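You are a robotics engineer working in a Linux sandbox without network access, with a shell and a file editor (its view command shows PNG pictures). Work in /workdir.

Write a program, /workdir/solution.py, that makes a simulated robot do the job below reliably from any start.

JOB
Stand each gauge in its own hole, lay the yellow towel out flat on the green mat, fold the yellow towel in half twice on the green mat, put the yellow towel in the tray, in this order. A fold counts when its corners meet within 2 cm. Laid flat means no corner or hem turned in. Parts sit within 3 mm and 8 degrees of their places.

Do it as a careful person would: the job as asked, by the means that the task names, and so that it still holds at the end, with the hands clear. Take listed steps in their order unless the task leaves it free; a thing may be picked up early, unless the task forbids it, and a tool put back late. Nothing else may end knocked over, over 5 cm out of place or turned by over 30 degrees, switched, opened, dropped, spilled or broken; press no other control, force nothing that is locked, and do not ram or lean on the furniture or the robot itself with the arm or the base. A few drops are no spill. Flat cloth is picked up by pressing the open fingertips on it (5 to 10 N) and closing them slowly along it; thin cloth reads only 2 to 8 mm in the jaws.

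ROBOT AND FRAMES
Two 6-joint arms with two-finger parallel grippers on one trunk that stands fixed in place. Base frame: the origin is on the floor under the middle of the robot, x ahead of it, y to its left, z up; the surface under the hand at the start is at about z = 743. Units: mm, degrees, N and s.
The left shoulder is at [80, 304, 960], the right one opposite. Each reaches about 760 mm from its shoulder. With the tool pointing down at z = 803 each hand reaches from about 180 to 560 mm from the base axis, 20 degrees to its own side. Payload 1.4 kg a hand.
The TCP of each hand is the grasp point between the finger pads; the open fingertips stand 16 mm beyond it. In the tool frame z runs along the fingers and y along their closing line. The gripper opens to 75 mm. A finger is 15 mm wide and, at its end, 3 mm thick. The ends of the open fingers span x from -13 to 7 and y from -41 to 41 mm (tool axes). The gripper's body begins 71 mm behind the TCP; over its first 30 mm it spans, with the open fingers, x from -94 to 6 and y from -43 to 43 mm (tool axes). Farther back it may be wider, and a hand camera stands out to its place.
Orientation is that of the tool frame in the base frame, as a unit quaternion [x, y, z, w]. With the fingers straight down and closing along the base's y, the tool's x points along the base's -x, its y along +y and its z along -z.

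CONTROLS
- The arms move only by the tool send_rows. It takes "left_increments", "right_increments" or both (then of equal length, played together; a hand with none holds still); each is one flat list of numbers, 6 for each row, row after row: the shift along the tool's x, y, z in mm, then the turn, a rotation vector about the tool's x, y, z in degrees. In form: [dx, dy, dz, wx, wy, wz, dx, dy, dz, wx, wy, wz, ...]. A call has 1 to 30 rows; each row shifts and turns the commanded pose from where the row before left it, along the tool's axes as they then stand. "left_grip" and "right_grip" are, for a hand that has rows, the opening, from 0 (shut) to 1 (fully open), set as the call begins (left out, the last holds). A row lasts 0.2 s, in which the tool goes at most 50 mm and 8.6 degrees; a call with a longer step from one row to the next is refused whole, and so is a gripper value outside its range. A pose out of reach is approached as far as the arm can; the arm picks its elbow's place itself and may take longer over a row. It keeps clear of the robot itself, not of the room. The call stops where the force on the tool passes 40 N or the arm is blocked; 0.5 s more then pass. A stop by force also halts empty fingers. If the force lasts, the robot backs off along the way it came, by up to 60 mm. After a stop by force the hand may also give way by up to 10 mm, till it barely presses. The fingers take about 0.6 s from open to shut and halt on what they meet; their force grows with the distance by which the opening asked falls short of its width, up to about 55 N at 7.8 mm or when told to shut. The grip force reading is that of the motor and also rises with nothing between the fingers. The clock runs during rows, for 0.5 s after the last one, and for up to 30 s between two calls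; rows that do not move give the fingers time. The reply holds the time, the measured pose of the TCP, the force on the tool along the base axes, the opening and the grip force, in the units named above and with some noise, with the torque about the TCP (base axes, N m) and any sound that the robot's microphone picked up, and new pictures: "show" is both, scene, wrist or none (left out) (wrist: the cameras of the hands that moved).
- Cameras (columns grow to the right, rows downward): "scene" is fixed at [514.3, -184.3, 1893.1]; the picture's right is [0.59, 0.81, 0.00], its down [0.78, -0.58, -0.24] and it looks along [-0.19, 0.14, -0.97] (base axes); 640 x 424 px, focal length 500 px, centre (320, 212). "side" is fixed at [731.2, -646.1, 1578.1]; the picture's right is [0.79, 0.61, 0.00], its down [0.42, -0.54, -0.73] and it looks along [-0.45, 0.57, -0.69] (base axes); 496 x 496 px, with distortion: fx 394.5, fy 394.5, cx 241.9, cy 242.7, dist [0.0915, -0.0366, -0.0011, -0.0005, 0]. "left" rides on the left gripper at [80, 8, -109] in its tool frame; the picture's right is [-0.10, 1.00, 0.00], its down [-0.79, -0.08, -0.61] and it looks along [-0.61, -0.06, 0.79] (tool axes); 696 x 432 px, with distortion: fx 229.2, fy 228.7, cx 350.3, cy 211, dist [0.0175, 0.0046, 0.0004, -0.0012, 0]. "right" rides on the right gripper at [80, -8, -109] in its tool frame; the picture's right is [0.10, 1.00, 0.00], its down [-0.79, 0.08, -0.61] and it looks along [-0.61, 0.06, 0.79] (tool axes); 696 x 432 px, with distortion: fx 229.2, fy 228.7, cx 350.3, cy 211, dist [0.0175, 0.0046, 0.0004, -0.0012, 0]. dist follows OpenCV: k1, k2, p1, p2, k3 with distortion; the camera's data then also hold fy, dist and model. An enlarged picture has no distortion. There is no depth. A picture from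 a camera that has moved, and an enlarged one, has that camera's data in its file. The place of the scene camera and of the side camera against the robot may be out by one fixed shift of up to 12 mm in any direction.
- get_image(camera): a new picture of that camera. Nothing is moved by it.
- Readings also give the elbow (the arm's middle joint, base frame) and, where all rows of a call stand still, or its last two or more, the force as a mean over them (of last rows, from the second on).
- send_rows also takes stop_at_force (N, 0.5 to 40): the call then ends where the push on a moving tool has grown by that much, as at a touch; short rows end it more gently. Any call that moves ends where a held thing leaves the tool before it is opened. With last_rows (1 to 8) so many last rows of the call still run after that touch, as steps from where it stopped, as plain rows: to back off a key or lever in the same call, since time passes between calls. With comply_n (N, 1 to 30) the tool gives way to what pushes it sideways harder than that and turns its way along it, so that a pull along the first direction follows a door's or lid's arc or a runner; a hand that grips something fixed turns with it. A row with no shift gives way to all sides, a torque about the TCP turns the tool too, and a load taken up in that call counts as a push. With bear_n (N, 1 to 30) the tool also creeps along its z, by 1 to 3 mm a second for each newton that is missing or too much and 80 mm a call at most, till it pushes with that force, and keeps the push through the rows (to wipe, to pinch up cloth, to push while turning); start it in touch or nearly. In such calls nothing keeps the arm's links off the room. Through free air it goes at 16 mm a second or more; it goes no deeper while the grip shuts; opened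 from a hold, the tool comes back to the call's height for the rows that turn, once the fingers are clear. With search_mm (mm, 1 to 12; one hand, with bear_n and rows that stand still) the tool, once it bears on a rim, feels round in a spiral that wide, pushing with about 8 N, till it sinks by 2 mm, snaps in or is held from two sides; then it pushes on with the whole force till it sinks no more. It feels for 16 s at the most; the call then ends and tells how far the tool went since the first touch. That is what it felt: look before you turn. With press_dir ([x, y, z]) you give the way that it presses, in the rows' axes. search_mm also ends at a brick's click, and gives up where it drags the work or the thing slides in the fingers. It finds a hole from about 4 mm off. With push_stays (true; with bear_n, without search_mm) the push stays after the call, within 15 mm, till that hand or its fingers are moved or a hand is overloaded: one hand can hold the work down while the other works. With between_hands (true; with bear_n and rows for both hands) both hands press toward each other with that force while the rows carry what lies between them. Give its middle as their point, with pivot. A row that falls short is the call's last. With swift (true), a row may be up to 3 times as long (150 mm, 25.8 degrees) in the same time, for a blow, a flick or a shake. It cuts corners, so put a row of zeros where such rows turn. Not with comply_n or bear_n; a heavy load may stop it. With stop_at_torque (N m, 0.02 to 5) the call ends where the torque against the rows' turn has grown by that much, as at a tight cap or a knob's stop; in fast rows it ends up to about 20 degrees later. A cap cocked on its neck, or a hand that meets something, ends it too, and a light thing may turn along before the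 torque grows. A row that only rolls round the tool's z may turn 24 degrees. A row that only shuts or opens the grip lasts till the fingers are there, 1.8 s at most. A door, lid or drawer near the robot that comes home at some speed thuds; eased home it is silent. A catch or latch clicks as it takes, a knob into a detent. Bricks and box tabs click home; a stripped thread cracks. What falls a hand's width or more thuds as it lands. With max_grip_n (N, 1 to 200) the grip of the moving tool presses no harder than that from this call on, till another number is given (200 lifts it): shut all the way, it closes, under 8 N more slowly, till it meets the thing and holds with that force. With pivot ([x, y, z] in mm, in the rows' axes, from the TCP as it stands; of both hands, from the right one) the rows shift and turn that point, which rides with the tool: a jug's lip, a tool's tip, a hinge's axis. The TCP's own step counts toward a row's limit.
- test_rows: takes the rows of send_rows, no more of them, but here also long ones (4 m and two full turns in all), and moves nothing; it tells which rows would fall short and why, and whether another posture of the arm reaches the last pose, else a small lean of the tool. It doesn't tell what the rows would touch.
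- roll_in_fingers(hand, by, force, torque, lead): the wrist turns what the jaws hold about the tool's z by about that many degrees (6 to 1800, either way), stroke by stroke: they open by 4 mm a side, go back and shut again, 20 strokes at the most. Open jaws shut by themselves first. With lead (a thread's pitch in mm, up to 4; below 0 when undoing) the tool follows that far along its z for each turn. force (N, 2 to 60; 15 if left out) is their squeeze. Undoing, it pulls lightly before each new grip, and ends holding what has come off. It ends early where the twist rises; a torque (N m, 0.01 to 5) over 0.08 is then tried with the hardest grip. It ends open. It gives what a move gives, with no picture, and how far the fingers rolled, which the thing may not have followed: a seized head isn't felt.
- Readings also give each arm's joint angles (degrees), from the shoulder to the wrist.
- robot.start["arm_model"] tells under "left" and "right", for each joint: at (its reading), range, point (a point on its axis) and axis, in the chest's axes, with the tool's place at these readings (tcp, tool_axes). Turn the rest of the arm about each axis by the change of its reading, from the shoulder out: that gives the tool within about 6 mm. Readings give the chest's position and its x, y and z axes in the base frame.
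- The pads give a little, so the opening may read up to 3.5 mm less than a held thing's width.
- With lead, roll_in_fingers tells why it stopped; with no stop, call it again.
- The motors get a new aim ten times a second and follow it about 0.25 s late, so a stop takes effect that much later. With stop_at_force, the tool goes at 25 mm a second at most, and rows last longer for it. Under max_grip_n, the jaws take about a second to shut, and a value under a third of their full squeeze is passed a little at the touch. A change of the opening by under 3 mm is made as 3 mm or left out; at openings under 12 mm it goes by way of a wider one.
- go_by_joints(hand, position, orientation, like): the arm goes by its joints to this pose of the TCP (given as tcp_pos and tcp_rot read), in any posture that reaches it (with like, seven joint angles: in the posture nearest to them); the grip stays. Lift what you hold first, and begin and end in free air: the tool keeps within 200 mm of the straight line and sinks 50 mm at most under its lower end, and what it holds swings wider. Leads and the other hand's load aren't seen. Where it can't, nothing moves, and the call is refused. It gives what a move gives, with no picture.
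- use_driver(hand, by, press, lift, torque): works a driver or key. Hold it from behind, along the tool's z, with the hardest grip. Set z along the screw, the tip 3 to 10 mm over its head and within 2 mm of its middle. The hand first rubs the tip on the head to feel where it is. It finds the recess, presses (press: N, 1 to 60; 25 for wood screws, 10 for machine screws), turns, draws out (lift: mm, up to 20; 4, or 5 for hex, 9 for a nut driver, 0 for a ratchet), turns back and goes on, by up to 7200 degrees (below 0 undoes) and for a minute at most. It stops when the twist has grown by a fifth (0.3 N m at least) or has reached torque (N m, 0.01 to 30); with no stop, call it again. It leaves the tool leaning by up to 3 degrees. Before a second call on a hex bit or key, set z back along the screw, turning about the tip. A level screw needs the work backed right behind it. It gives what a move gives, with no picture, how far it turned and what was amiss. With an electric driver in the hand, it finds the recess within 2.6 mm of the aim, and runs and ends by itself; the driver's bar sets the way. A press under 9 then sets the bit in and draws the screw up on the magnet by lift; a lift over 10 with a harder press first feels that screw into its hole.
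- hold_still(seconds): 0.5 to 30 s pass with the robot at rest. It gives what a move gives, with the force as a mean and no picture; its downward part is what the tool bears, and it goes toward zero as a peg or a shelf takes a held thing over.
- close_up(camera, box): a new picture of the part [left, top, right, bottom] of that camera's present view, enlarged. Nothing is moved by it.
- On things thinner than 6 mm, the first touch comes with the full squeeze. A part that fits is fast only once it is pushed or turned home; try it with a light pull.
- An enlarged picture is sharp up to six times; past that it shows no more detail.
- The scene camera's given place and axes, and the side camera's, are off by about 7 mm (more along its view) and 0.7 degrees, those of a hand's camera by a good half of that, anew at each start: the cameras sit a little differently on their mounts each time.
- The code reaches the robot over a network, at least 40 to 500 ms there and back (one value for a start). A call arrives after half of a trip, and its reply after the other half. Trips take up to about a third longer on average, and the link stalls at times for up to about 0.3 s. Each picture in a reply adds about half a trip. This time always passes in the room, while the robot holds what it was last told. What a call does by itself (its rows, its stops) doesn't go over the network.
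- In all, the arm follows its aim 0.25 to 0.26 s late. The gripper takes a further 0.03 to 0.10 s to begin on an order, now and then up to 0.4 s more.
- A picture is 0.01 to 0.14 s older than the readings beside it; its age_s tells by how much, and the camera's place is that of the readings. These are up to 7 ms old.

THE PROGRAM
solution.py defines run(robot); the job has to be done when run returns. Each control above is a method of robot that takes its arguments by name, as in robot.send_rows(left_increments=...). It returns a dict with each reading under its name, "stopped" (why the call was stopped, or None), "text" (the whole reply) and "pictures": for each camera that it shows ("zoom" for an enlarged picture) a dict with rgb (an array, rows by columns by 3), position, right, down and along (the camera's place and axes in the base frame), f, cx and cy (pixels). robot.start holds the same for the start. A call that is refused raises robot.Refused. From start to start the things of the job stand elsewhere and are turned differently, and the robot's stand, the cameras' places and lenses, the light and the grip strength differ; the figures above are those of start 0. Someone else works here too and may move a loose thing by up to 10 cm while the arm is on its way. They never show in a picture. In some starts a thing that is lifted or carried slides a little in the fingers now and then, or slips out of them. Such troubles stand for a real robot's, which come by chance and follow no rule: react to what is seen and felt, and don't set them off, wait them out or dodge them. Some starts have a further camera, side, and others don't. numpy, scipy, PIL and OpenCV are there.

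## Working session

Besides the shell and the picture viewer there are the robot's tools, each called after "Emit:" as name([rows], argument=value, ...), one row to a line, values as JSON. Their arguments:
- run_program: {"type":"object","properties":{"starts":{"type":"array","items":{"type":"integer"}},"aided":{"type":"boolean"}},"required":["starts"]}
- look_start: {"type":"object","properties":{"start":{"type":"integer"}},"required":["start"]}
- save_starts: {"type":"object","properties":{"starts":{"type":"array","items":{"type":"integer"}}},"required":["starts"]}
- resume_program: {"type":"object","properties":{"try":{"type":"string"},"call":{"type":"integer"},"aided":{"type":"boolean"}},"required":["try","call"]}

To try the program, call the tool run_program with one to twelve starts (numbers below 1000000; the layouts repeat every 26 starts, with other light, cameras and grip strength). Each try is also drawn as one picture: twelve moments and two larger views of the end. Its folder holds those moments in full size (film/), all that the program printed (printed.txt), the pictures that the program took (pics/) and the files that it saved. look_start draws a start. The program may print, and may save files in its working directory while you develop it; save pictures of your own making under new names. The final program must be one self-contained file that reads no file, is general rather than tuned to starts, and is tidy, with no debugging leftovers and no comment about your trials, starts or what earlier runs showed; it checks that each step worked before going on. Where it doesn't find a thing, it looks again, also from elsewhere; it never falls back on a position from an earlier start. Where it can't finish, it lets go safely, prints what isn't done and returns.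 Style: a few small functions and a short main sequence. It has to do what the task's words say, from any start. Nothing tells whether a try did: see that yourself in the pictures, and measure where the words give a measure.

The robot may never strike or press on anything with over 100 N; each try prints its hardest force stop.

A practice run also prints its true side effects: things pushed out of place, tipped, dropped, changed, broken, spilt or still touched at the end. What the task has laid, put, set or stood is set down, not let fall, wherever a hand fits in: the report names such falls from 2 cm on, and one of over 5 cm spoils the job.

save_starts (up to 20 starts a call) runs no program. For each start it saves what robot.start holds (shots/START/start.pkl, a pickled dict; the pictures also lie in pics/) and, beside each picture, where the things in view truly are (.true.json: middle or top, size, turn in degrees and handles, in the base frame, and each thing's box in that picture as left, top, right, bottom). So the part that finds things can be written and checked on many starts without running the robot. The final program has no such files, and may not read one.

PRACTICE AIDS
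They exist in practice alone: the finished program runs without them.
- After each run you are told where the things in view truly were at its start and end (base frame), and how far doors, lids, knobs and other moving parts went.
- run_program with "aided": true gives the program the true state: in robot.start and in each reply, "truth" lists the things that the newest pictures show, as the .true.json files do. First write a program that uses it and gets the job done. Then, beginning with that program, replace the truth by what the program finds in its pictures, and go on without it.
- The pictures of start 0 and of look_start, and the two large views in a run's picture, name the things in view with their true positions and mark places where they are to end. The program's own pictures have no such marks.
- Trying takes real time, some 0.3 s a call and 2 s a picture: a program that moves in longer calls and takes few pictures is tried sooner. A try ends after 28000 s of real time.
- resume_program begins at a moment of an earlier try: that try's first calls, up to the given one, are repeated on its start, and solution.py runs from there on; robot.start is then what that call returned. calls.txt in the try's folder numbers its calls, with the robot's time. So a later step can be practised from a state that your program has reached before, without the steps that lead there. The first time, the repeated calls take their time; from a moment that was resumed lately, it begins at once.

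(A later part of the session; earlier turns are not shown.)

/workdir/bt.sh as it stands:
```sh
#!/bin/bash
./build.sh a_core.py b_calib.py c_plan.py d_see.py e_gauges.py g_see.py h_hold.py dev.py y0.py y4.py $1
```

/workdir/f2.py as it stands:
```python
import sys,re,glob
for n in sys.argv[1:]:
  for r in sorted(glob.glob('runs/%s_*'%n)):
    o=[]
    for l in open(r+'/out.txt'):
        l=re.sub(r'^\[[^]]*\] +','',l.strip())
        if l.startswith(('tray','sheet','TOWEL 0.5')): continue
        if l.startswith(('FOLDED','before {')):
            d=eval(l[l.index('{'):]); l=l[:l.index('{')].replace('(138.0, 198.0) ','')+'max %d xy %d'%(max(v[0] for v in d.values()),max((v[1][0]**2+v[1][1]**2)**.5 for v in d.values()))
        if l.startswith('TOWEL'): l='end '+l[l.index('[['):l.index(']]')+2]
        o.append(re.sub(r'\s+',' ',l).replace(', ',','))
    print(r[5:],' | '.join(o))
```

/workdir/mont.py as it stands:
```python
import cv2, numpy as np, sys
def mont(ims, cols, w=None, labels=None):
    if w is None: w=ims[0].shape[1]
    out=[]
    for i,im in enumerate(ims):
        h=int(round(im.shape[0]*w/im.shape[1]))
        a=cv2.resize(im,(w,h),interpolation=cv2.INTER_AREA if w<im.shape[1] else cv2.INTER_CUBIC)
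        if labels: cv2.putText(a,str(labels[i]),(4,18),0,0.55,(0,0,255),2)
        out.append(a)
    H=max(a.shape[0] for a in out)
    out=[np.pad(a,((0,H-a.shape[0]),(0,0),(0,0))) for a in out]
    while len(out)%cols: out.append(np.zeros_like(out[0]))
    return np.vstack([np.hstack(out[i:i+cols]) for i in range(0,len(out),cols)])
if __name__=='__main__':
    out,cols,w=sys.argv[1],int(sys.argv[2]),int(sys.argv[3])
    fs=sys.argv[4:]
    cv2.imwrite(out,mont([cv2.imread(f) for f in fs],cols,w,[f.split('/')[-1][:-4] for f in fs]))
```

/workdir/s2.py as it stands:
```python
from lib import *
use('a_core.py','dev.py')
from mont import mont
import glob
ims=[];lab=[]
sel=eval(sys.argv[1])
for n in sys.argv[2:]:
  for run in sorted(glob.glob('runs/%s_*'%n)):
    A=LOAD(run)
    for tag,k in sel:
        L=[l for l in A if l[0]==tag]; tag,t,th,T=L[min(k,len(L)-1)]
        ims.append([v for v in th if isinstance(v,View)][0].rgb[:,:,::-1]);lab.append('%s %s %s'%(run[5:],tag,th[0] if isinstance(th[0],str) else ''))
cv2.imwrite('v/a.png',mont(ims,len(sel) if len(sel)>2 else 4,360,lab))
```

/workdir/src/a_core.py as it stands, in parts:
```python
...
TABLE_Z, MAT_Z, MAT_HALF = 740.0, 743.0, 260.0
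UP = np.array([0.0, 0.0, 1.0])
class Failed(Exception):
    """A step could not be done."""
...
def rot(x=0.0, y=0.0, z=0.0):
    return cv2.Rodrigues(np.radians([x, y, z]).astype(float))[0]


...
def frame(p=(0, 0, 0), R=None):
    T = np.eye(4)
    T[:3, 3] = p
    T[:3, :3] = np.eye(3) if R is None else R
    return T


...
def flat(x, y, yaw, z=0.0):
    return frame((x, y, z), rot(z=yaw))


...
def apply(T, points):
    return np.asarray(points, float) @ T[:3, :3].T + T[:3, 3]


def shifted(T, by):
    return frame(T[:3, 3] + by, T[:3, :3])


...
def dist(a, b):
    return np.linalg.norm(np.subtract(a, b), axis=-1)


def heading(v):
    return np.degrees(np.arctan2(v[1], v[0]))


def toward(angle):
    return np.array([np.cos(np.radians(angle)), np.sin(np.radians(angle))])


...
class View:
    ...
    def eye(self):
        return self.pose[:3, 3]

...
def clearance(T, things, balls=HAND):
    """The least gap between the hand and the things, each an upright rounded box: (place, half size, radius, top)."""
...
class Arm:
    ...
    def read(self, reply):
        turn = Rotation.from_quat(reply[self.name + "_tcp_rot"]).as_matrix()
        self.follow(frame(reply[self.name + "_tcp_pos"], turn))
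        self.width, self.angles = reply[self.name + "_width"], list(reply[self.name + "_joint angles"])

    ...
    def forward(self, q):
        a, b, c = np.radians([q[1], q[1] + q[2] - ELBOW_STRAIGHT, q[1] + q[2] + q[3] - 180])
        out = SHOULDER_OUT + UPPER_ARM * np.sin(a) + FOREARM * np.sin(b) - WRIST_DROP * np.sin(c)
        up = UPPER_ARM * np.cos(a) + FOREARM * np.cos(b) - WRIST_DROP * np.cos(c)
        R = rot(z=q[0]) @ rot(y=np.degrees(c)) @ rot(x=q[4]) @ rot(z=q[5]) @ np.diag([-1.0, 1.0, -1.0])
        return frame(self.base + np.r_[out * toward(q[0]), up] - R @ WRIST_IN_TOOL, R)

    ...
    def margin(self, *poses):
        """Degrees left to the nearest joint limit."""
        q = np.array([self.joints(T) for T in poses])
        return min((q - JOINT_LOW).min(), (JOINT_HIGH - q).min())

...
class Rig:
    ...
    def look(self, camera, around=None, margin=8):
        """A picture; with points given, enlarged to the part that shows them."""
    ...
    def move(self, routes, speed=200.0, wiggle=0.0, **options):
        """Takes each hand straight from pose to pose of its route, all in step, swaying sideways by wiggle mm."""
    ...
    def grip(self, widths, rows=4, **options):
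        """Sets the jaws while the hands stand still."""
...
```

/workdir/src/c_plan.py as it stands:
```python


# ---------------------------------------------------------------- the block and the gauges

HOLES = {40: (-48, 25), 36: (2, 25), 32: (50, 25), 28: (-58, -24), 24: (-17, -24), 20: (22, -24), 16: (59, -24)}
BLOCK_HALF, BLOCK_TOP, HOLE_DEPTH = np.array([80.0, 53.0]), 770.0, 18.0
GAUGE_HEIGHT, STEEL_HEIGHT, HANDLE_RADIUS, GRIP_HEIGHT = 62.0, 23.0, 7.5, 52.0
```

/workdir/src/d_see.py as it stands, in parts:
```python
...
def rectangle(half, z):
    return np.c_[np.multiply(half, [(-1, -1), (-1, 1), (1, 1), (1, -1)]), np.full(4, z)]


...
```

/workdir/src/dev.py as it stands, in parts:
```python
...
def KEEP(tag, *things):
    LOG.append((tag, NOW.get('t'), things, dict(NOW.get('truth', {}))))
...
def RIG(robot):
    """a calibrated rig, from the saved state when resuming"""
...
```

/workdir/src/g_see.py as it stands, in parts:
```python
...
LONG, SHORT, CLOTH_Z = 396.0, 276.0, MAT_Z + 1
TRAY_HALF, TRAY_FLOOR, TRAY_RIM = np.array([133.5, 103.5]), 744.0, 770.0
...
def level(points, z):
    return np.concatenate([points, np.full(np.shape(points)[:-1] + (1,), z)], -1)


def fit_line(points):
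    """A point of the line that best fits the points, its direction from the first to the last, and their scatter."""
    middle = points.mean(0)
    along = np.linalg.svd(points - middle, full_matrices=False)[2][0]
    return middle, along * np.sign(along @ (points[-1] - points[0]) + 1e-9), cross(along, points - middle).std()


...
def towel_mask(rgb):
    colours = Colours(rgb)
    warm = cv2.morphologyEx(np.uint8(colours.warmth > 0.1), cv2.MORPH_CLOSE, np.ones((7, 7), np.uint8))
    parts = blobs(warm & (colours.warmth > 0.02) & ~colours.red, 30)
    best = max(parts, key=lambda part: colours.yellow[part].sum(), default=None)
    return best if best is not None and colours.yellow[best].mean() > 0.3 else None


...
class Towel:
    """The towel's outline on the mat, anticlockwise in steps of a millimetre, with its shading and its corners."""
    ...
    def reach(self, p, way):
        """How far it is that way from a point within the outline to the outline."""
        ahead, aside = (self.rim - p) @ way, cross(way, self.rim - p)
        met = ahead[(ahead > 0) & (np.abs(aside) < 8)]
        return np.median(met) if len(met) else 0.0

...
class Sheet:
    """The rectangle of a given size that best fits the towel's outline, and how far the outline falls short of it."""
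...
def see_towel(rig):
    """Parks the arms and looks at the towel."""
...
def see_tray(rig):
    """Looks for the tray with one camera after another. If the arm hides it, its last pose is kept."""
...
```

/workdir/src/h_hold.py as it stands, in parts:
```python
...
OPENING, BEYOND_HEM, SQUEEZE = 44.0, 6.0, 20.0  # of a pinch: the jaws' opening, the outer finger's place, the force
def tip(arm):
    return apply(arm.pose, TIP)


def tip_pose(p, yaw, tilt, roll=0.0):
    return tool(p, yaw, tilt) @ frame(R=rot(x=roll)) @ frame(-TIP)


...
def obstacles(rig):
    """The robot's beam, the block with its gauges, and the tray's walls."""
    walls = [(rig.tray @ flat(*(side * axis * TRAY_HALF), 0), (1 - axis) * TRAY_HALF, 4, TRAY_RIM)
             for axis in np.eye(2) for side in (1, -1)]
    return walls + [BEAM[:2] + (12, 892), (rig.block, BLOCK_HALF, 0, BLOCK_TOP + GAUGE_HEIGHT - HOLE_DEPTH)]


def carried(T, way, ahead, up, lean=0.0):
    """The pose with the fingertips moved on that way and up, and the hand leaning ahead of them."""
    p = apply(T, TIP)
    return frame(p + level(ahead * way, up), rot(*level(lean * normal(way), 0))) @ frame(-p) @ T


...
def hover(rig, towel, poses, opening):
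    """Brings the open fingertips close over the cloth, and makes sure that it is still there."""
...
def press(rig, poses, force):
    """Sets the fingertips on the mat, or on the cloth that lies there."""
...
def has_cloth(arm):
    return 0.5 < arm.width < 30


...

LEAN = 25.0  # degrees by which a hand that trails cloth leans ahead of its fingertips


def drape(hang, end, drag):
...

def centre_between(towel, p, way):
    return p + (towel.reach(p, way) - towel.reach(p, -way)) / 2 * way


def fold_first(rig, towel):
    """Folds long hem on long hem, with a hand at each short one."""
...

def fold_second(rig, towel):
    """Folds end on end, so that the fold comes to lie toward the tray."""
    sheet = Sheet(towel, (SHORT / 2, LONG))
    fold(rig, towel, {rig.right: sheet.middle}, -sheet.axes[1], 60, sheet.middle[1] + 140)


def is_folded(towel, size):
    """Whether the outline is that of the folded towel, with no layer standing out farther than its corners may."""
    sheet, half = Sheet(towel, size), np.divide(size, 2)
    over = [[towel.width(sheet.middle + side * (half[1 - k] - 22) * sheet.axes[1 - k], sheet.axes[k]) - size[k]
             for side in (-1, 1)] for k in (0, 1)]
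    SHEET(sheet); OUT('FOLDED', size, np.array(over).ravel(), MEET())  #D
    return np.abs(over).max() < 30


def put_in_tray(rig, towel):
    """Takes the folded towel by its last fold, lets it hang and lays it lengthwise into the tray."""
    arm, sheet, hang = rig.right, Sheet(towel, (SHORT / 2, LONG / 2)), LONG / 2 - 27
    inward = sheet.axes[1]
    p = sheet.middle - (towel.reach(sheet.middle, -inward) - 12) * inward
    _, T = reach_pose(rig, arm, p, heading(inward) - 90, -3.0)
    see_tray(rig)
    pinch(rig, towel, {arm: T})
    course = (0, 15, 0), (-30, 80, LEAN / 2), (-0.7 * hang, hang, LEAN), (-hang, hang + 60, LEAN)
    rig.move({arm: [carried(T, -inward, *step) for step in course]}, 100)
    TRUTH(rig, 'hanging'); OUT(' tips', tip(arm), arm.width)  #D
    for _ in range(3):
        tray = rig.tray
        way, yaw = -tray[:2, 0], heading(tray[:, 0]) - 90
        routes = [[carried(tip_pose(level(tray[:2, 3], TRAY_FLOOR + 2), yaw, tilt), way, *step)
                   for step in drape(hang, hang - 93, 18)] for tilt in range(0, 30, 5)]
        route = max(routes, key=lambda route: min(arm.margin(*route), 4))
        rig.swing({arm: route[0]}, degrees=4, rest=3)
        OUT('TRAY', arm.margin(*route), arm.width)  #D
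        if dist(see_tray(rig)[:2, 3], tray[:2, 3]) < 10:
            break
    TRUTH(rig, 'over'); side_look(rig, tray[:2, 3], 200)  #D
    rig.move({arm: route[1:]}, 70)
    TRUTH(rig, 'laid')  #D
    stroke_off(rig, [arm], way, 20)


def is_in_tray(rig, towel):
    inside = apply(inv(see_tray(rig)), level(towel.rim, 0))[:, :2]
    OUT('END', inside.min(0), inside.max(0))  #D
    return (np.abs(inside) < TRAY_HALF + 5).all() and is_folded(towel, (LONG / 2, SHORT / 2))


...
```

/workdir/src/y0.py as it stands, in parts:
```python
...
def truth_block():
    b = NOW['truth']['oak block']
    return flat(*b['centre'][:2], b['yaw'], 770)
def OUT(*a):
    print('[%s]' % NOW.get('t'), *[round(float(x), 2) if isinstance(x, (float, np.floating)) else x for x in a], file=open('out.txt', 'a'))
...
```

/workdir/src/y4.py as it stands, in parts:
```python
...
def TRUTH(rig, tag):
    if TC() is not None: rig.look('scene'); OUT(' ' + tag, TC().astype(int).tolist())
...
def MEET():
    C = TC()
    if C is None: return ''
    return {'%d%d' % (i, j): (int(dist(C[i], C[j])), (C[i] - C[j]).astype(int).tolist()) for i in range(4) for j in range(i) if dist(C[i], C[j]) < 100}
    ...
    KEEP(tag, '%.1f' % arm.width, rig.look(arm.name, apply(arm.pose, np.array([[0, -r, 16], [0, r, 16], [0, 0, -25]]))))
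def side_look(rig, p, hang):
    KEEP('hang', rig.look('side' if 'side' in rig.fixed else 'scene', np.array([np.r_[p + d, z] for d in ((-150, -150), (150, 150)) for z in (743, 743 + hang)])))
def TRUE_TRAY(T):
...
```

Emit:
resume_program(try="054_start8", call=102, aided=true)

```text
start 8: the program ran to its end; ended at 247 s after 28 calls; force stops 0; side effects: none; picture: runs/079_start8/film.png
truly, at the start (base frame, mm): oak block middle [532.0, 297.0, 755.0], turned -72.0 degrees; sixteen millimetre gauge middle [416.0, 358.0, 771.0], turned -154.0 degrees; twenty millimetre gauge middle [356.0, 326.0, 771.0], turned -8.0 degrees; twenty-four millimetre gauge middle [359.0, 259.0, 771.0], turned -20.0 degrees; twenty-eight millimetre gauge middle [295.0, 363.0, 771.0], turned 137.0 degrees; thirty-two millimetre gauge middle [416.0, 302.0, 771.0], turned 71.0 degrees; thirty-six millimetre gauge middle [380.0, 416.0, 771.0], turned 33.0 degrees; forty millimetre gauge middle [601.0, 451.0, 771.0], turned -25.0 degrees; yellow towel middle [364.0, -148.0, 764.0], its own corners [[345.0, -200.0, 744.0], [413.0, -244.0, 757.0], [444.0, -191.0, 744.0], [337.0, 3.0, 744.0]], 27% lying open; green mat top [505.0, -50.0, 743.0], turned -90.0 degrees; tray top [420.0, -435.0, 744.0], turned -90.0 degrees
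truly, at the end (base frame, mm): oak block middle [532.0, 297.0, 755.0], turned -72.0 degrees; sixteen millimetre gauge middle [416.0, 358.0, 771.0], turned -154.0 degrees; twenty millimetre gauge middle [356.0, 326.0, 771.0], turned -8.0 degrees; twenty-four millimetre gauge middle [359.0, 259.0, 771.0], turned -20.0 degrees; twenty-eight millimetre gauge middle [295.0, 363.0, 771.0], turned 137.0 degrees; thirty-two millimetre gauge middle [416.0, 302.0, 771.0], turned 71.0 degrees; thirty-six millimetre gauge middle [380.0, 416.0, 771.0], turned 33.0 degrees; forty millimetre gauge middle [601.0, 451.0, 771.0], turned -25.0 degrees; yellow towel middle [417.0, -225.0, 747.0], its own corners [[481.0, -198.0, 760.0], [474.0, -180.0, 759.0], [475.0, -129.0, 754.0], [472.0, -127.0, 751.0]], 27% lying open; green mat top [505.0, -50.0, 743.0], turned -90.0 degrees; tray top [420.0, -435.0, 744.0], turned -90.0 degrees; tray middle [420.0, -435.0, 755.0], turned -90.0 degrees
real 95 cpu 1
```

Emit:
resume_program(try="054_start7", call=121, aided=true)

```text
start 7: the program ran to its end; ended at 275 s after 28 calls; force stops 0; side effects: none; picture: runs/080_start7/film.png
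truly, at the start (base frame, mm): oak block middle [613.0, 405.0, 755.0], turned 13.0 degrees; sixteen millimetre gauge middle [356.0, 399.0, 771.0], turned 4.0 degrees; twenty millimetre gauge middle [457.0, 529.0, 771.0], turned -146.0 degrees; twenty-four millimetre gauge middle [474.0, 462.0, 771.0], turned 29.0 degrees; twenty-eight millimetre gauge middle [400.0, 371.0, 771.0], turned 151.0 degrees; thirty-two millimetre gauge middle [360.0, 500.0, 771.0], turned -91.0 degrees; thirty-six millimetre gauge middle [525.0, 589.0, 771.0], turned 156.0 degrees; forty millimetre gauge middle [330.0, 564.0, 771.0], turned -46.0 degrees; yellow towel middle [376.0, -97.0, 762.0], its own corners [[378.0, -144.0, 744.0], [473.0, -140.0, 744.0], [461.0, -54.0, 744.0], [324.0, 23.0, 744.0]], 31% lying open; green mat top [555.0, 50.0, 743.0], turned -90.0 degrees; tray top [470.0, -335.0, 744.0], turned -90.0 degrees
truly, at the end (base frame, mm): oak block middle [613.0, 405.0, 755.0], turned 13.0 degrees; sixteen millimetre gauge middle [356.0, 399.0, 771.0], turned 4.0 degrees; twenty millimetre gauge middle [457.0, 529.0, 771.0], turned -146.0 degrees; twenty-four millimetre gauge middle [474.0, 462.0, 771.0], turned 29.0 degrees; twenty-eight millimetre gauge middle [400.0, 371.0, 771.0], turned 151.0 degrees; thirty-two millimetre gauge middle [360.0, 500.0, 771.0], turned -91.0 degrees; thirty-six millimetre gauge middle [525.0, 589.0, 771.0], turned 156.0 degrees; forty millimetre gauge middle [330.0, 564.0, 771.0], turned -46.0 degrees; yellow towel middle [414.0, -115.0, 752.0], its own corners [[490.0, -91.0, 775.0], [454.0, -53.0, 748.0], [476.0, -21.0, 753.0], [469.0, -15.0, 753.0]], 27% lying open; green mat top [555.0, 50.0, 743.0], turned -90.0 degrees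; tray top [470.0, -335.0, 744.0], turned -90.0 degrees; tray middle [470.0, -335.0, 755.0], turned -90.0 degrees
real 90 cpu 1
```

Emit:
resume_program(try="054_start11", call=130, aided=true)

```text
start 11: the program ran to its end; ended at 286 s after 0 calls; force stops 0; side effects: none; picture: runs/081_start11/film.png
truly, at the start (base frame, mm): oak block middle [524.0, 312.0, 755.0], turned -88.0 degrees; sixteen millimetre gauge middle [284.0, 328.0, 771.0], turned -32.0 degrees; twenty millimetre gauge middle [440.0, 390.0, 771.0], turned 6.0 degrees; twenty-four millimetre gauge middle [329.0, 330.0, 771.0], turned 0.0 degrees; twenty-eight millimetre gauge middle [270.0, 435.0, 771.0], turned -152.0 degrees; thirty-two millimetre gauge middle [649.0, 260.0, 771.0], turned 96.0 degrees; thirty-six millimetre gauge middle [583.0, 442.0, 771.0], turned -82.0 degrees; forty millimetre gauge middle [353.0, 250.0, 771.0], turned 29.0 degrees; yellow towel middle [303.0, -206.0, 764.0], its own corners [[284.0, -252.0, 744.0], [342.0, -322.0, 784.0], [300.0, -280.0, 792.0], [248.0, -70.0, 744.0]], 23% lying open; green mat top [505.0, -50.0, 743.0], turned -90.0 degrees; tray top [420.0, -435.0, 744.0], turned -90.0 degrees
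truly, at the end (base frame, mm): oak block middle [524.0, 312.0, 755.0], turned -88.0 degrees; sixteen millimetre gauge middle [284.0, 328.0, 771.0], turned -32.0 degrees; twenty millimetre gauge middle [440.0, 390.0, 771.0], turned 6.0 degrees; twenty-four millimetre gauge middle [329.0, 330.0, 771.0], turned 0.0 degrees; twenty-eight millimetre gauge middle [270.0, 435.0, 771.0], turned -152.0 degrees; thirty-two millimetre gauge middle [649.0, 260.0, 771.0], turned 96.0 degrees; thirty-six millimetre gauge middle [583.0, 442.0, 771.0], turned -82.0 degrees; forty millimetre gauge middle [353.0, 250.0, 771.0], turned 29.0 degrees; yellow towel middle [400.0, -32.0, 745.0], its own corners [[451.0, 168.0, 751.0], [452.0, 166.0, 744.0], [473.0, -227.0, 744.0], [474.0, -218.0, 744.0]], 52% lying open; green mat top [505.0, -50.0, 743.0], turned -90.0 degrees; tray top [420.0, -435.0, 744.0], turned -90.0 degrees; tray middle [420.0, -435.0, 755.0], turned -90.0 degrees
CRASH IndexError('list index out of range') [('run', 1884), ('main', 1995), ('POP', 1975)]
real 0 cpu 1
```

Emit:
resume_program(try="054_start3", call=206, aided=true)

```text
start 3: the program ran to its end; ended at 461 s after 0 calls; force stops 0; side effects: none; picture: runs/082_start3/film.png
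truly, at the start (base frame, mm): oak block middle [616.0, 358.0, 755.0], turned 92.0 degrees; sixteen millimetre gauge middle [417.0, 350.0, 771.0], turned -143.0 degrees; twenty millimetre gauge middle [561.0, 243.0, 771.0], turned -93.0 degrees; twenty-four millimetre gauge middle [347.0, 432.0, 771.0], turned 70.0 degrees; twenty-eight millimetre gauge middle [328.0, 344.0, 771.0], turned -174.0 degrees; thirty-two millimetre gauge middle [521.0, 384.0, 771.0], turned 3.0 degrees; thirty-six millimetre gauge middle [467.0, 312.0, 771.0], turned 82.0 degrees; forty millimetre gauge middle [436.0, 418.0, 771.0], turned -166.0 degrees; yellow towel middle [382.0, -214.0, 761.0], its own corners [[383.0, -276.0, 744.0], [398.0, -371.0, 772.0], [406.0, -157.0, 744.0], [267.0, -136.0, 741.0]], 29% lying open; green mat top [555.0, -50.0, 743.0], turned -90.0 degrees; tray top [470.0, -435.0, 744.0], turned -90.0 degrees; tray middle [470.0, -435.0, 755.0], turned -90.0 degrees
truly, at the end (base frame, mm): oak block middle [616.0, 358.0, 755.0], turned 92.0 degrees; sixteen millimetre gauge middle [417.0, 350.0, 771.0], turned -143.0 degrees; twenty millimetre gauge middle [561.0, 243.0, 771.0], turned -93.0 degrees; twenty-four millimetre gauge middle [347.0, 432.0, 771.0], turned 70.0 degrees; twenty-eight millimetre gauge middle [328.0, 344.0, 771.0], turned -174.0 degrees; thirty-two millimetre gauge middle [521.0, 384.0, 771.0], turned 3.0 degrees; thirty-six millimetre gauge middle [467.0, 312.0, 771.0], turned 82.0 degrees; forty millimetre gauge middle [436.0, 418.0, 771.0], turned -166.0 degrees; yellow towel middle [401.0, -38.0, 745.0], its own corners [[475.0, -228.0, 745.0], [474.0, -230.0, 745.0], [453.0, 161.0, 753.0], [450.0, 163.0, 753.0]], 51% lying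 open; green mat top [555.0, -50.0, 743.0], turned -90.0 degrees; tray top [470.0, -435.0, 744.0], turned -90.0 degrees; tray middle [470.0, -435.0, 755.0], turned -90.0 degrees
CRASH IndexError('list index out of range') [('run', 1884), ('main', 1995), ('POP', 1975)]
real 0 cpu 1
```

```bash
cd /workdir; python3 f2.py 078 079 080 081 082 | cut -c1-900; python3 s2.py "[('mid',0),('mid',1),('towel',-1)]" 078 079 080 081 082;  python3 -c "
import cv2;a=cv2.imread('v/a.png');cv2.imwrite('v/a.png',cv2.resize(a,None,fx=.75,fy=.75,interpolation=cv2.INTER_AREA))"
```

```text
078_start5 PARAMS | before max 4 xy 4 | plan 3.25 20 -75.1 -50.1 | corner [-26.4 11. ] 27.27 [441.2 -64.5] | corner [ -5.2 -28. ] 0.06 [ 462.4 -103.5] | laid [[455,-298,763],[438,-151,774],[470,-98,744],[436,-66,754]] | w 3.1 [ 397. -154.5 754.9] | open [[455,-299,765],[444,-146,774],[470,-98,744],[436,-66,754]] | w 40.0 [ 398.9 -169.9 769.8] | end [[455,-299,765],[442,-132,766],[470,-98,744],[436,-66,754]] | FOLDED [33.3 4.1 20.5 31.3] max 67 xy 66
079_start8 PARAMS | before max 7 xy 7 | plan 3.55 15 -95.21 -50.21 | corner [ 9.7 -31.7] 1.88 [ 477.6 -127.4] | corner [1.1 2.9] 1.53 [ 478.6 -124.5] | laid [[480,-207,751],[458,-196,773],[475,-129,754],[472,-127,752]] | w 4.3 [ 417.8 -177.5 755.4] | open [[483,-201,751],[475,-186,753],[475,-129,754],[472,-127,751]] | w 40.3 [ 418.3 -191.3 766.8] | end [[481,-198,760],[474,-180,759],[475,-129,754],[472,-127,751]] | FOLDED [3. 0. 4.2 4.2] max 72 xy 71
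080_start7 PARAMS | before max 4 xy 4 | plan 2.56 35 5.6 50.6 | corner [ 6.2 -19.1] -2.71 [474.1 -13. ] | corner [10.4 -0.8] 6.59 [484.6 -13.8] | laid [[488,-93,773],[455,-55,747],[476,-21,753],[469,-15,753]] | w 2.8 [428.7 -76.4 760.3] | open [[494,-83,769],[454,-53,750],[476,-21,753],[469,-15,753]] | w 39.8 [427.5 -83.9 768.4] | end [[490,-91,775],[454,-53,748],[476,-21,753],[469,-15,753]] | FOLDED [ 0.3 2.2 -6.5 2.3] max 81 xy 78Traceback (most recent call last):
  File "/workdir/f2.py", line 5, in <module>
    for l in open(r+'/out.txt'):
             ~~~~^^^^^^^^^^^^^^
FileNotFoundError: [Errno 2] No such file or directory: 'runs/081_start11/out.txt'
Traceback (most recent call last):
  File "/workdir/s2.py", line 11, in <module>
    L=[l for l in A if l[0]==tag]; tag,t,th,T=L[min(k,len(L)-1)]
                                              ~^^^^^^^^^^^^^^^^^
IndexError: list index out of range
```

View /workdir/v/a.png

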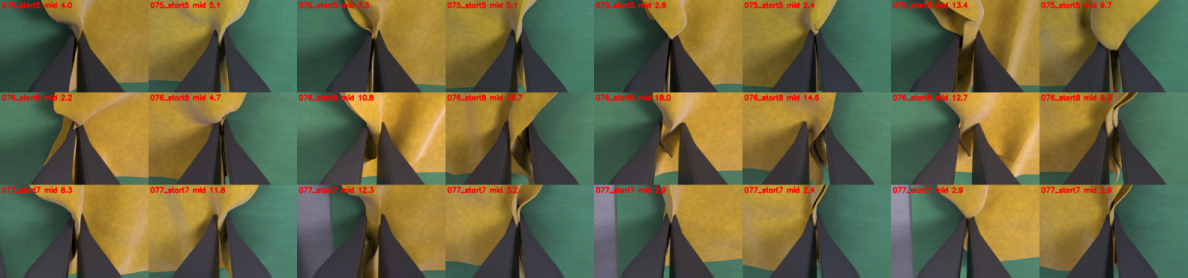

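```bash
cd /workdir; python3 s2.py "[('corner',0),('mid',0),('mid',1),('towel',-1)]" 078 079 080;  python3 -c "
import cv2;a=cv2.imread('v/a.png');cv2.imwrite('v/a.png',cv2.resize(a,None,fx=.8,fy=.8,interpolation=cv2.INTER_AREA))"
```

```text
(no output)
```

View /workdir/v/a.png

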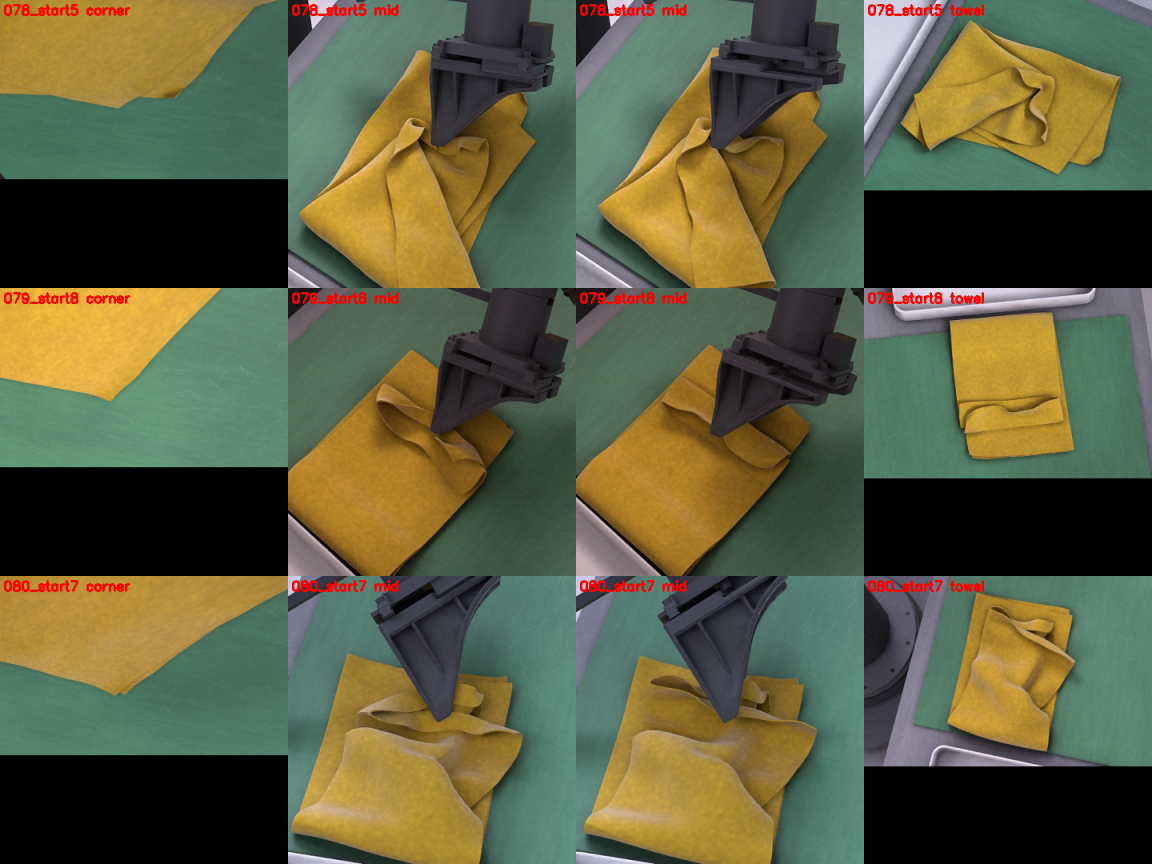

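```bash
cd /workdir; cp src/h_hold.py src/h_hold_ctx10.txt; python3 - <<'E'
s=open('src/h_hold.py').read()
a=s.index('def fold_second(rig, towel):'); b=s.index('def is_folded(')
s=s[:a]+'''def pinch_end(rig, towel, arm, p, way):
    """Pins the layers at p with one finger, and sweeps their end up against it with the other."""
    T = tip_pose(level(p, MAT_Z), heading(way) - 90, 0, -3.0)
    start = carried(T, way, -(TAKEN + 10) / 2, 0)
    OUT(' end', arm.margin(start), clearance(start, obstacles(rig)))  #D
    hover(rig, towel, {arm: start}, TAKEN + 10)
    press(rig, {arm: start}, 7.0)
    rig.move({arm: [carried(T, way, 6, -2)]}, 40, pressing=True, grips={arm: 0}, max_grip_n=SQUEEZE, rest=5)
    OUT(' swept', arm.width)  #D
    if arm.width > 7:
        rig.grip({arm: 0}, max_grip_n=200)
        OUT(' hard', arm.width)  #D
    arm.load = 0.0
    if not has_cloth(arm):
        raise Failed("the fingers missed the towel")
    return shifted(T, 12 * UP)


def see_corner(rig, arm, guess):
    """The pose of the strip's far corner on its open side, as the hand's camera sees it near the guess."""
    view = rig.look(arm.name, apply(guess, rectangle((70, 100), CLOTH_Z) - (0, 30, 0)))
    mask = towel_mask(view.rgb)
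    KEEP('corner', view)  #D
    towel = None if mask is None else Towel(arm.name, view, mask)
    for corner in sorted(towel.corners, key=lambda corner: dist(corner.at, guess[:2, 3])) if towel else ():
        along = fit_line(np.roll(towel.rim, -corner.index, axis=0)[-90:-20])[1]
        at = corner.at + (view.eye[:2] - corner.at) * 6 / (view.eye[2] - CLOTH_Z)
        OUT(' corner', at - guess[:2, 3], heading(along) - 90, at)  #D
        if dist(at, guess[:2, 3]) < 70 and along @ guess[:2, 1] > 0.94:
            return flat(*at, heading(along) - 90)
    return guess


def flap_route(arm, corner):
    """The poses that carry the strip's end over to that corner. The hand leans ahead as far as it can reach,
    so that the cloth gathered in the jaws falls open forward."""
    def route(lean, roll):
        back, up = 15 * toward(lean)
        course = ((-300, 150, 0), (-208, 143, 0.2), (-173, 118, 0.45), (-100, 45, 0.75), (-70, 25, 1), (4 - TAKEN, 12, 1),
                  (4 - TAKEN - back, 12 + up, 1), (-12, 12 + up, 1), (14, 35, 0.7), (20, 90, 0.2))
        return [corner @ frame((-FROM_HEMS, ahead, MAT_Z + height), rot(y=-share * roll) @ rot(x=-share * lean))
                @ tip_pose((0, 0, 0), 0, 0) for ahead, height, share in course]

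    leans = sorted(product(range(10, 60, 5), (0, 15, 30)), key=lambda angles: angles[1] / 3 - angles[0])
    OUT(' lean', max(leans, key=lambda angles: min(arm.margin(*route(*angles)[3:]), 1)))  #D
    return max((route(*angles) for angles in leans), key=lambda poses: min(arm.margin(*poses[3:]), 1))


def fold_second(rig, towel):
    """Draws the strip toward the tray by its end, and carries that end over onto the other."""
    arm, sheet = rig.right, Sheet(towel, (SHORT / 2, LONG))
    out, way = sheet.axes
    p = sheet.middle - (LONG / 2 - 25) * way
    p = p + (towel.reach(p, out) - FROM_HEMS) * out
    p = p - (towel.reach(p, -way) - TAKEN) * way
    corner = flat(*(p + FROM_HEMS * out + (rig.mat[1] - 40 - p[1]) / way[1] * way), sheet.yaw)
    raised = pinch_end(rig, towel, arm, p, way)
    rig.move({arm: [raised] + flap_route(arm, corner)[:2]}, 100)
    route = flap_route(arm, see_corner(rig, arm, corner))
    rig.move({arm: route[2:6]}, 70)
    TRUTH(rig, 'laid'); OUT('   w', arm.width, tip(arm)); side_look(rig, tip(arm)[:2], 20, 80)  #D
    rig.move({arm: route[6:7]}, 60, grips={arm: 30}, rest=3)
    rig.move({arm: route[7:]}, 60, rest=0)


'''+s[b:]
a=s.index('def put_in_tray(rig, towel):'); b=s.index('def is_in_tray(')
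s=s[:a]+'''def put_in_tray(rig, towel):
    """Takes the folded towel by its last fold, and draws it over the rim and across the tray."""
    def over(tray, short, up, lean):
        T = tip_pose(level(tray[:2, 3], TRAY_FLOOR), heading(tray[:, 0]), 0)
        return carried(T, -tray[:2, 1], TRAY_HALF[1] - short, up, lean)

    arm, sheet = rig.right, Sheet(towel, (SHORT / 2, LONG / 2))
    way = sheet.axes[1]
    raised = pinch_end(rig, towel, arm, sheet.middle - (towel.reach(sheet.middle, -way) - TAKEN + 2) * way, way)
    tray = see_tray(rig)
    rig.move({arm: [raised, carried(raised, -way, 10, 35, 10), over(tray, 235, 55, 20), over(tray, 100, 50, 20)]}, 80)
    TRUTH(rig, 'half'); OUT('   w', arm.width)  #D
    rig.move({arm: [over(tray, 45, 35, 0), over(tray, 14, 12, -20)]}, 60)
    TRUTH(rig, 'in'); OUT('   w', arm.width); side_look(rig, tray[:2, 3], 20, 110)  #D
    rig.move({arm: [over(tray, 24, 16, -20)]}, 60, grips={arm: 22}, rest=3)
    rig.move({arm: [over(tray, 30, 90, 0)]}, 60, rest=0)


'''+s[b:]
s=s.replace('''def centre_between(towel, p, way):
    return p + (towel.reach(p, way) - towel.reach(p, -way)) / 2 * way


''','')
s=s.replace('''ahead of its fingertips
''','''ahead of its fingertips
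TAKEN, FROM_HEMS = 40.0, 62.0  # how much of an end goes into the jaws, and how far from the long hems
''',1)
open('src/h_hold.py','w').write(s)
s=open('src/y4.py').read()
s=s.replace("def side_look(rig, p, hang):","def side_look(rig, p, hang, r=150):").replace("((-150, -150), (150, 150))","((-r, -r), (r, r), (r, -r), (-r, r))")
open('src/y4.py','w').write(s)
E
cat > src/z17.py <<'E'

def main(robot):
    rig = RIG(robot); rig.block = truth_block(); rig.tray = None
    see_tray(rig); towel = see_towel(rig); OUT('before', MEET())
    fold_second(rig, towel)
    towel = see_towel(rig); is_folded(towel, (SHORT / 2, LONG / 2))
    put_in_tray(rig, towel)
    is_in_tray(rig, see_towel(rig))
E
./bt.sh z17.py
```

```text
(no output)
```

Emit:
resume_program(try="054_start5", call=90, aided=true)

```text
start 5: the program ran to its end; ended at 268 s after 45 calls; force stops 0; side effects: none; picture: runs/083_start5/film.png
truly, at the start (base frame, mm): oak block middle [611.0, 345.0, 755.0], turned 42.0 degrees; sixteen millimetre gauge middle [448.0, 433.0, 771.0], turned -42.0 degrees; twenty millimetre gauge middle [328.0, 221.0, 771.0], turned 70.0 degrees; twenty-four millimetre gauge middle [300.0, 270.0, 771.0], turned -142.0 degrees; twenty-eight millimetre gauge middle [396.0, 407.0, 771.0], turned -97.0 degrees; thirty-two millimetre gauge middle [401.0, 265.0, 771.0], turned -100.0 degrees; thirty-six millimetre gauge middle [371.0, 339.0, 771.0], turned 86.0 degrees; forty millimetre gauge middle [374.0, 499.0, 771.0], turned -69.0 degrees; yellow towel middle [331.0, -192.0, 763.0], its own corners [[317.0, -240.0, 744.0], [427.0, -219.0, 773.0], [438.0, -172.0, 744.0], [235.0, -97.0, 743.0]], 27% lying open; green mat top [505.0, -50.0, 743.0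], turned -90.0 degrees; tray top [420.0, -435.0, 744.0], turned -90.0 degrees; tray middle [420.0, -435.0, 755.0], turned -90.0 degrees
truly, at the end (base frame, mm): oak block middle [611.0, 345.0, 755.0], turned 42.0 degrees; sixteen millimetre gauge middle [448.0, 433.0, 771.0], turned -42.0 degrees; twenty millimetre gauge middle [328.0, 221.0, 771.0], turned 70.0 degrees; twenty-four millimetre gauge middle [300.0, 270.0, 771.0], turned -142.0 degrees; twenty-eight millimetre gauge middle [396.0, 407.0, 771.0], turned -97.0 degrees; thirty-two millimetre gauge middle [401.0, 265.0, 771.0], turned -100.0 degrees; thirty-six millimetre gauge middle [371.0, 339.0, 771.0], turned 86.0 degrees; forty millimetre gauge middle [374.0, 499.0, 771.0], turned -69.0 degrees; yellow towel middle [409.0, -432.0, 749.0], its own corners [[462.0, -351.0, 752.0], [445.0, -345.0, 766.0], [459.0, -340.0, 764.0], [459.0, -339.0, 763.0]], 26% lying open; green mat top [505.0, -50.0, 743.0], turned -90.0 degrees; tray top [420.0, -435.0, 744.0], turned -90.0 degrees; tray middle [420.0, -435.0, 755.0], turned -90.0 degrees
real 211 cpu 2
```

Emit:
resume_program(try="054_start8", call=102, aided=true)

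```text
start 8: the program ran to its end; ended at 278 s after 45 calls; force stops 0; side effects: none; picture: runs/084_start8/film.png
truly, at the start (base frame, mm): oak block middle [532.0, 297.0, 755.0], turned -72.0 degrees; sixteen millimetre gauge middle [416.0, 358.0, 771.0], turned -154.0 degrees; twenty millimetre gauge middle [356.0, 326.0, 771.0], turned -8.0 degrees; twenty-four millimetre gauge middle [359.0, 259.0, 771.0], turned -20.0 degrees; twenty-eight millimetre gauge middle [295.0, 363.0, 771.0], turned 137.0 degrees; thirty-two millimetre gauge middle [416.0, 302.0, 771.0], turned 71.0 degrees; thirty-six millimetre gauge middle [380.0, 416.0, 771.0], turned 33.0 degrees; forty millimetre gauge middle [601.0, 451.0, 771.0], turned -25.0 degrees; yellow towel middle [364.0, -148.0, 764.0], its own corners [[345.0, -200.0, 744.0], [413.0, -244.0, 757.0], [444.0, -191.0, 744.0], [337.0, 3.0, 744.0]], 27% lying open; green mat top [505.0, -50.0, 743.0], turned -90.0 degrees; tray top [420.0, -435.0, 744.0], turned -90.0 degrees
truly, at the end (base frame, mm): oak block middle [532.0, 297.0, 755.0], turned -72.0 degrees; sixteen millimetre gauge middle [416.0, 358.0, 771.0], turned -154.0 degrees; twenty millimetre gauge middle [356.0, 326.0, 771.0], turned -8.0 degrees; twenty-four millimetre gauge middle [359.0, 259.0, 771.0], turned -20.0 degrees; twenty-eight millimetre gauge middle [295.0, 363.0, 771.0], turned 137.0 degrees; thirty-two millimetre gauge middle [416.0, 302.0, 771.0], turned 71.0 degrees; thirty-six millimetre gauge middle [380.0, 416.0, 771.0], turned 33.0 degrees; forty millimetre gauge middle [601.0, 451.0, 771.0], turned -25.0 degrees; yellow towel middle [424.0, -444.0, 749.0], its own corners [[525.0, -395.0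, 750.0], [471.0, -356.0, 761.0], [475.0, -347.0, 749.0], [473.0, -343.0, 749.0]], 29% lying open; green mat top [505.0, -50.0, 743.0], turned -90.0 degrees; tray top [420.0, -435.0, 744.0], turned -90.0 degrees; tray middle [420.0, -435.0, 755.0], turned -90.0 degrees
real 215 cpu 2
```

Emit:
resume_program(try="054_start7", call=121, aided=true)

```text
start 7: the program ran to its end; ended at 307 s after 45 calls; force stops 0; side effects: none; picture: runs/085_start7/film.png
truly, at the start (base frame, mm): oak block middle [613.0, 405.0, 755.0], turned 13.0 degrees; sixteen millimetre gauge middle [356.0, 399.0, 771.0], turned 4.0 degrees; twenty millimetre gauge middle [457.0, 529.0, 771.0], turned -146.0 degrees; twenty-four millimetre gauge middle [474.0, 462.0, 771.0], turned 29.0 degrees; twenty-eight millimetre gauge middle [400.0, 371.0, 771.0], turned 151.0 degrees; thirty-two millimetre gauge middle [360.0, 500.0, 771.0], turned -91.0 degrees; thirty-six millimetre gauge middle [525.0, 589.0, 771.0], turned 156.0 degrees; forty millimetre gauge middle [330.0, 564.0, 771.0], turned -46.0 degrees; yellow towel middle [376.0, -97.0, 762.0], its own corners [[378.0, -144.0, 744.0], [473.0, -140.0, 744.0], [461.0, -54.0, 744.0], [324.0, 23.0, 744.0]], 31% lying open; green mat top [555.0, 50.0, 743.0], turned -90.0 degrees; tray top [470.0, -335.0, 744.0], turned -90.0 degrees
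truly, at the end (base frame, mm): oak block middle [613.0, 405.0, 755.0], turned 13.0 degrees; sixteen millimetre gauge middle [356.0, 399.0, 771.0], turned 4.0 degrees; twenty millimetre gauge middle [457.0, 529.0, 771.0], turned -146.0 degrees; twenty-four millimetre gauge middle [474.0, 462.0, 771.0], turned 29.0 degrees; twenty-eight millimetre gauge middle [400.0, 371.0, 771.0], turned 151.0 degrees; thirty-two millimetre gauge middle [360.0, 500.0, 771.0], turned -91.0 degrees; thirty-six millimetre gauge middle [525.0, 589.0, 771.0], turned 156.0 degrees; forty millimetre gauge middle [330.0, 564.0, 771.0], turned -46.0 degrees; yellow towel middle [474.0, -348.0, 750.0], its own corners [[545.0, -285.0, 753.0], [526.0, -277.0, 774.0], [536.0, -256.0, 749.0], [524.0, -240.0, 757.0]], 26% lying open; green mat top [555.0, 50.0, 743.0], turned -90.0 degrees; tray top [470.0, -335.0, 744.0], turned -90.0 degrees; tray middle [470.0, -335.0, 755.0], turned -90.0 degrees
real 227 cpu 2
```

Emit:
resume_program(try="054_start11", call=130, aided=true)

```text
start 11: the program ran to its end; ended at 372 s after 45 calls; force stops 0; side effects: none; picture: runs/086_start11/film.png
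truly, at the start (base frame, mm): oak block middle [524.0, 312.0, 755.0], turned -88.0 degrees; sixteen millimetre gauge middle [284.0, 328.0, 771.0], turned -32.0 degrees; twenty millimetre gauge middle [440.0, 390.0, 771.0], turned 6.0 degrees; twenty-four millimetre gauge middle [329.0, 330.0, 771.0], turned 0.0 degrees; twenty-eight millimetre gauge middle [270.0, 435.0, 771.0], turned -152.0 degrees; thirty-two millimetre gauge middle [649.0, 260.0, 771.0], turned 96.0 degrees; thirty-six millimetre gauge middle [583.0, 442.0, 771.0], turned -82.0 degrees; forty millimetre gauge middle [353.0, 250.0, 771.0], turned 29.0 degrees; yellow towel middle [303.0, -206.0, 764.0], its own corners [[284.0, -252.0, 744.0], [342.0, -322.0, 784.0], [300.0, -280.0, 792.0], [248.0, -70.0, 744.0]], 23% lying open; green mat top [505.0, -50.0, 743.0], turned -90.0 degrees; tray top [420.0, -435.0, 744.0], turned -90.0 degrees
truly, at the end (base frame, mm): oak block middle [524.0, 312.0, 755.0], turned -88.0 degrees; sixteen millimetre gauge middle [284.0, 328.0, 771.0], turned -32.0 degrees; twenty millimetre gauge middle [440.0, 390.0, 771.0], turned 6.0 degrees; twenty-four millimetre gauge middle [329.0, 330.0, 771.0], turned 0.0 degrees; twenty-eight millimetre gauge middle [270.0, 435.0, 771.0], turned -152.0 degrees; thirty-two millimetre gauge middle [649.0, 260.0, 771.0], turned 96.0 degrees; thirty-six millimetre gauge middle [583.0, 442.0, 771.0], turned -82.0 degrees; forty millimetre gauge middle [353.0, 250.0, 771.0], turned 29.0 degrees; yellow towel middle [433.0, -440.0, 749.0], its own corners [[507.0, -349.0, 752.0], [506.0, -343.0, 745.0], [509.0, -372.0, 758.0], [507.0, -370.0, 758.0]], 26% lying open; green mat top [505.0, -50.0, 743.0], turned -90.0 degrees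; tray top [420.0, -435.0, 744.0], turned -90.0 degrees; tray middle [420.0, -435.0, 755.0], turned -90.0 degrees
real 236 cpu 2
```

Emit:
resume_program(try="054_start3", call=206, aided=true)

```text
start 3: the program ran to its end; ended at 547 s after 45 calls; force stops 0; side effects: none; picture: runs/087_start3/film.png
truly, at the start (base frame, mm): oak block middle [616.0, 358.0, 755.0], turned 92.0 degrees; sixteen millimetre gauge middle [417.0, 350.0, 771.0], turned -143.0 degrees; twenty millimetre gauge middle [561.0, 243.0, 771.0], turned -93.0 degrees; twenty-four millimetre gauge middle [347.0, 432.0, 771.0], turned 70.0 degrees; twenty-eight millimetre gauge middle [328.0, 344.0, 771.0], turned -174.0 degrees; thirty-two millimetre gauge middle [521.0, 384.0, 771.0], turned 3.0 degrees; thirty-six millimetre gauge middle [467.0, 312.0, 771.0], turned 82.0 degrees; forty millimetre gauge middle [436.0, 418.0, 771.0], turned -166.0 degrees; yellow towel middle [382.0, -214.0, 761.0], its own corners [[383.0, -276.0, 744.0], [398.0, -371.0, 772.0], [406.0, -157.0, 744.0], [267.0, -136.0, 741.0]], 29% lying open; green mat top [555.0, -50.0, 743.0], turned -90.0 degrees; tray top [470.0, -435.0, 744.0], turned -90.0 degrees; tray middle [470.0, -435.0, 755.0], turned -90.0 degrees
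truly, at the end (base frame, mm): oak block middle [616.0, 358.0, 755.0], turned 92.0 degrees; sixteen millimetre gauge middle [417.0, 350.0, 771.0], turned -143.0 degrees; twenty millimetre gauge middle [561.0, 243.0, 771.0], turned -93.0 degrees; twenty-four millimetre gauge middle [347.0, 432.0, 771.0], turned 70.0 degrees; twenty-eight millimetre gauge middle [328.0, 344.0, 771.0], turned -174.0 degrees; thirty-two millimetre gauge middle [521.0, 384.0, 771.0], turned 3.0 degrees; thirty-six millimetre gauge middle [467.0, 312.0, 771.0], turned 82.0 degrees; forty millimetre gauge middle [436.0, 418.0, 771.0], turned -166.0 degrees; yellow towel middle [467.0, -443.0, 749.0], its own corners [[536.0, -366.0, 754.0], [515.0, -342.0, 760.0], [521.0, -342.0, 751.0], [521.0, -340.0, 748.0]], 26% lying open; green mat top [555.0, -50.0, 743.0], turned -90.0 degrees; tray top [470.0, -435.0, 744.0], turned -90.0 degrees; tray middle [470.0, -435.0, 755.0], turned -90.0 degrees
real 256 cpu 2
```

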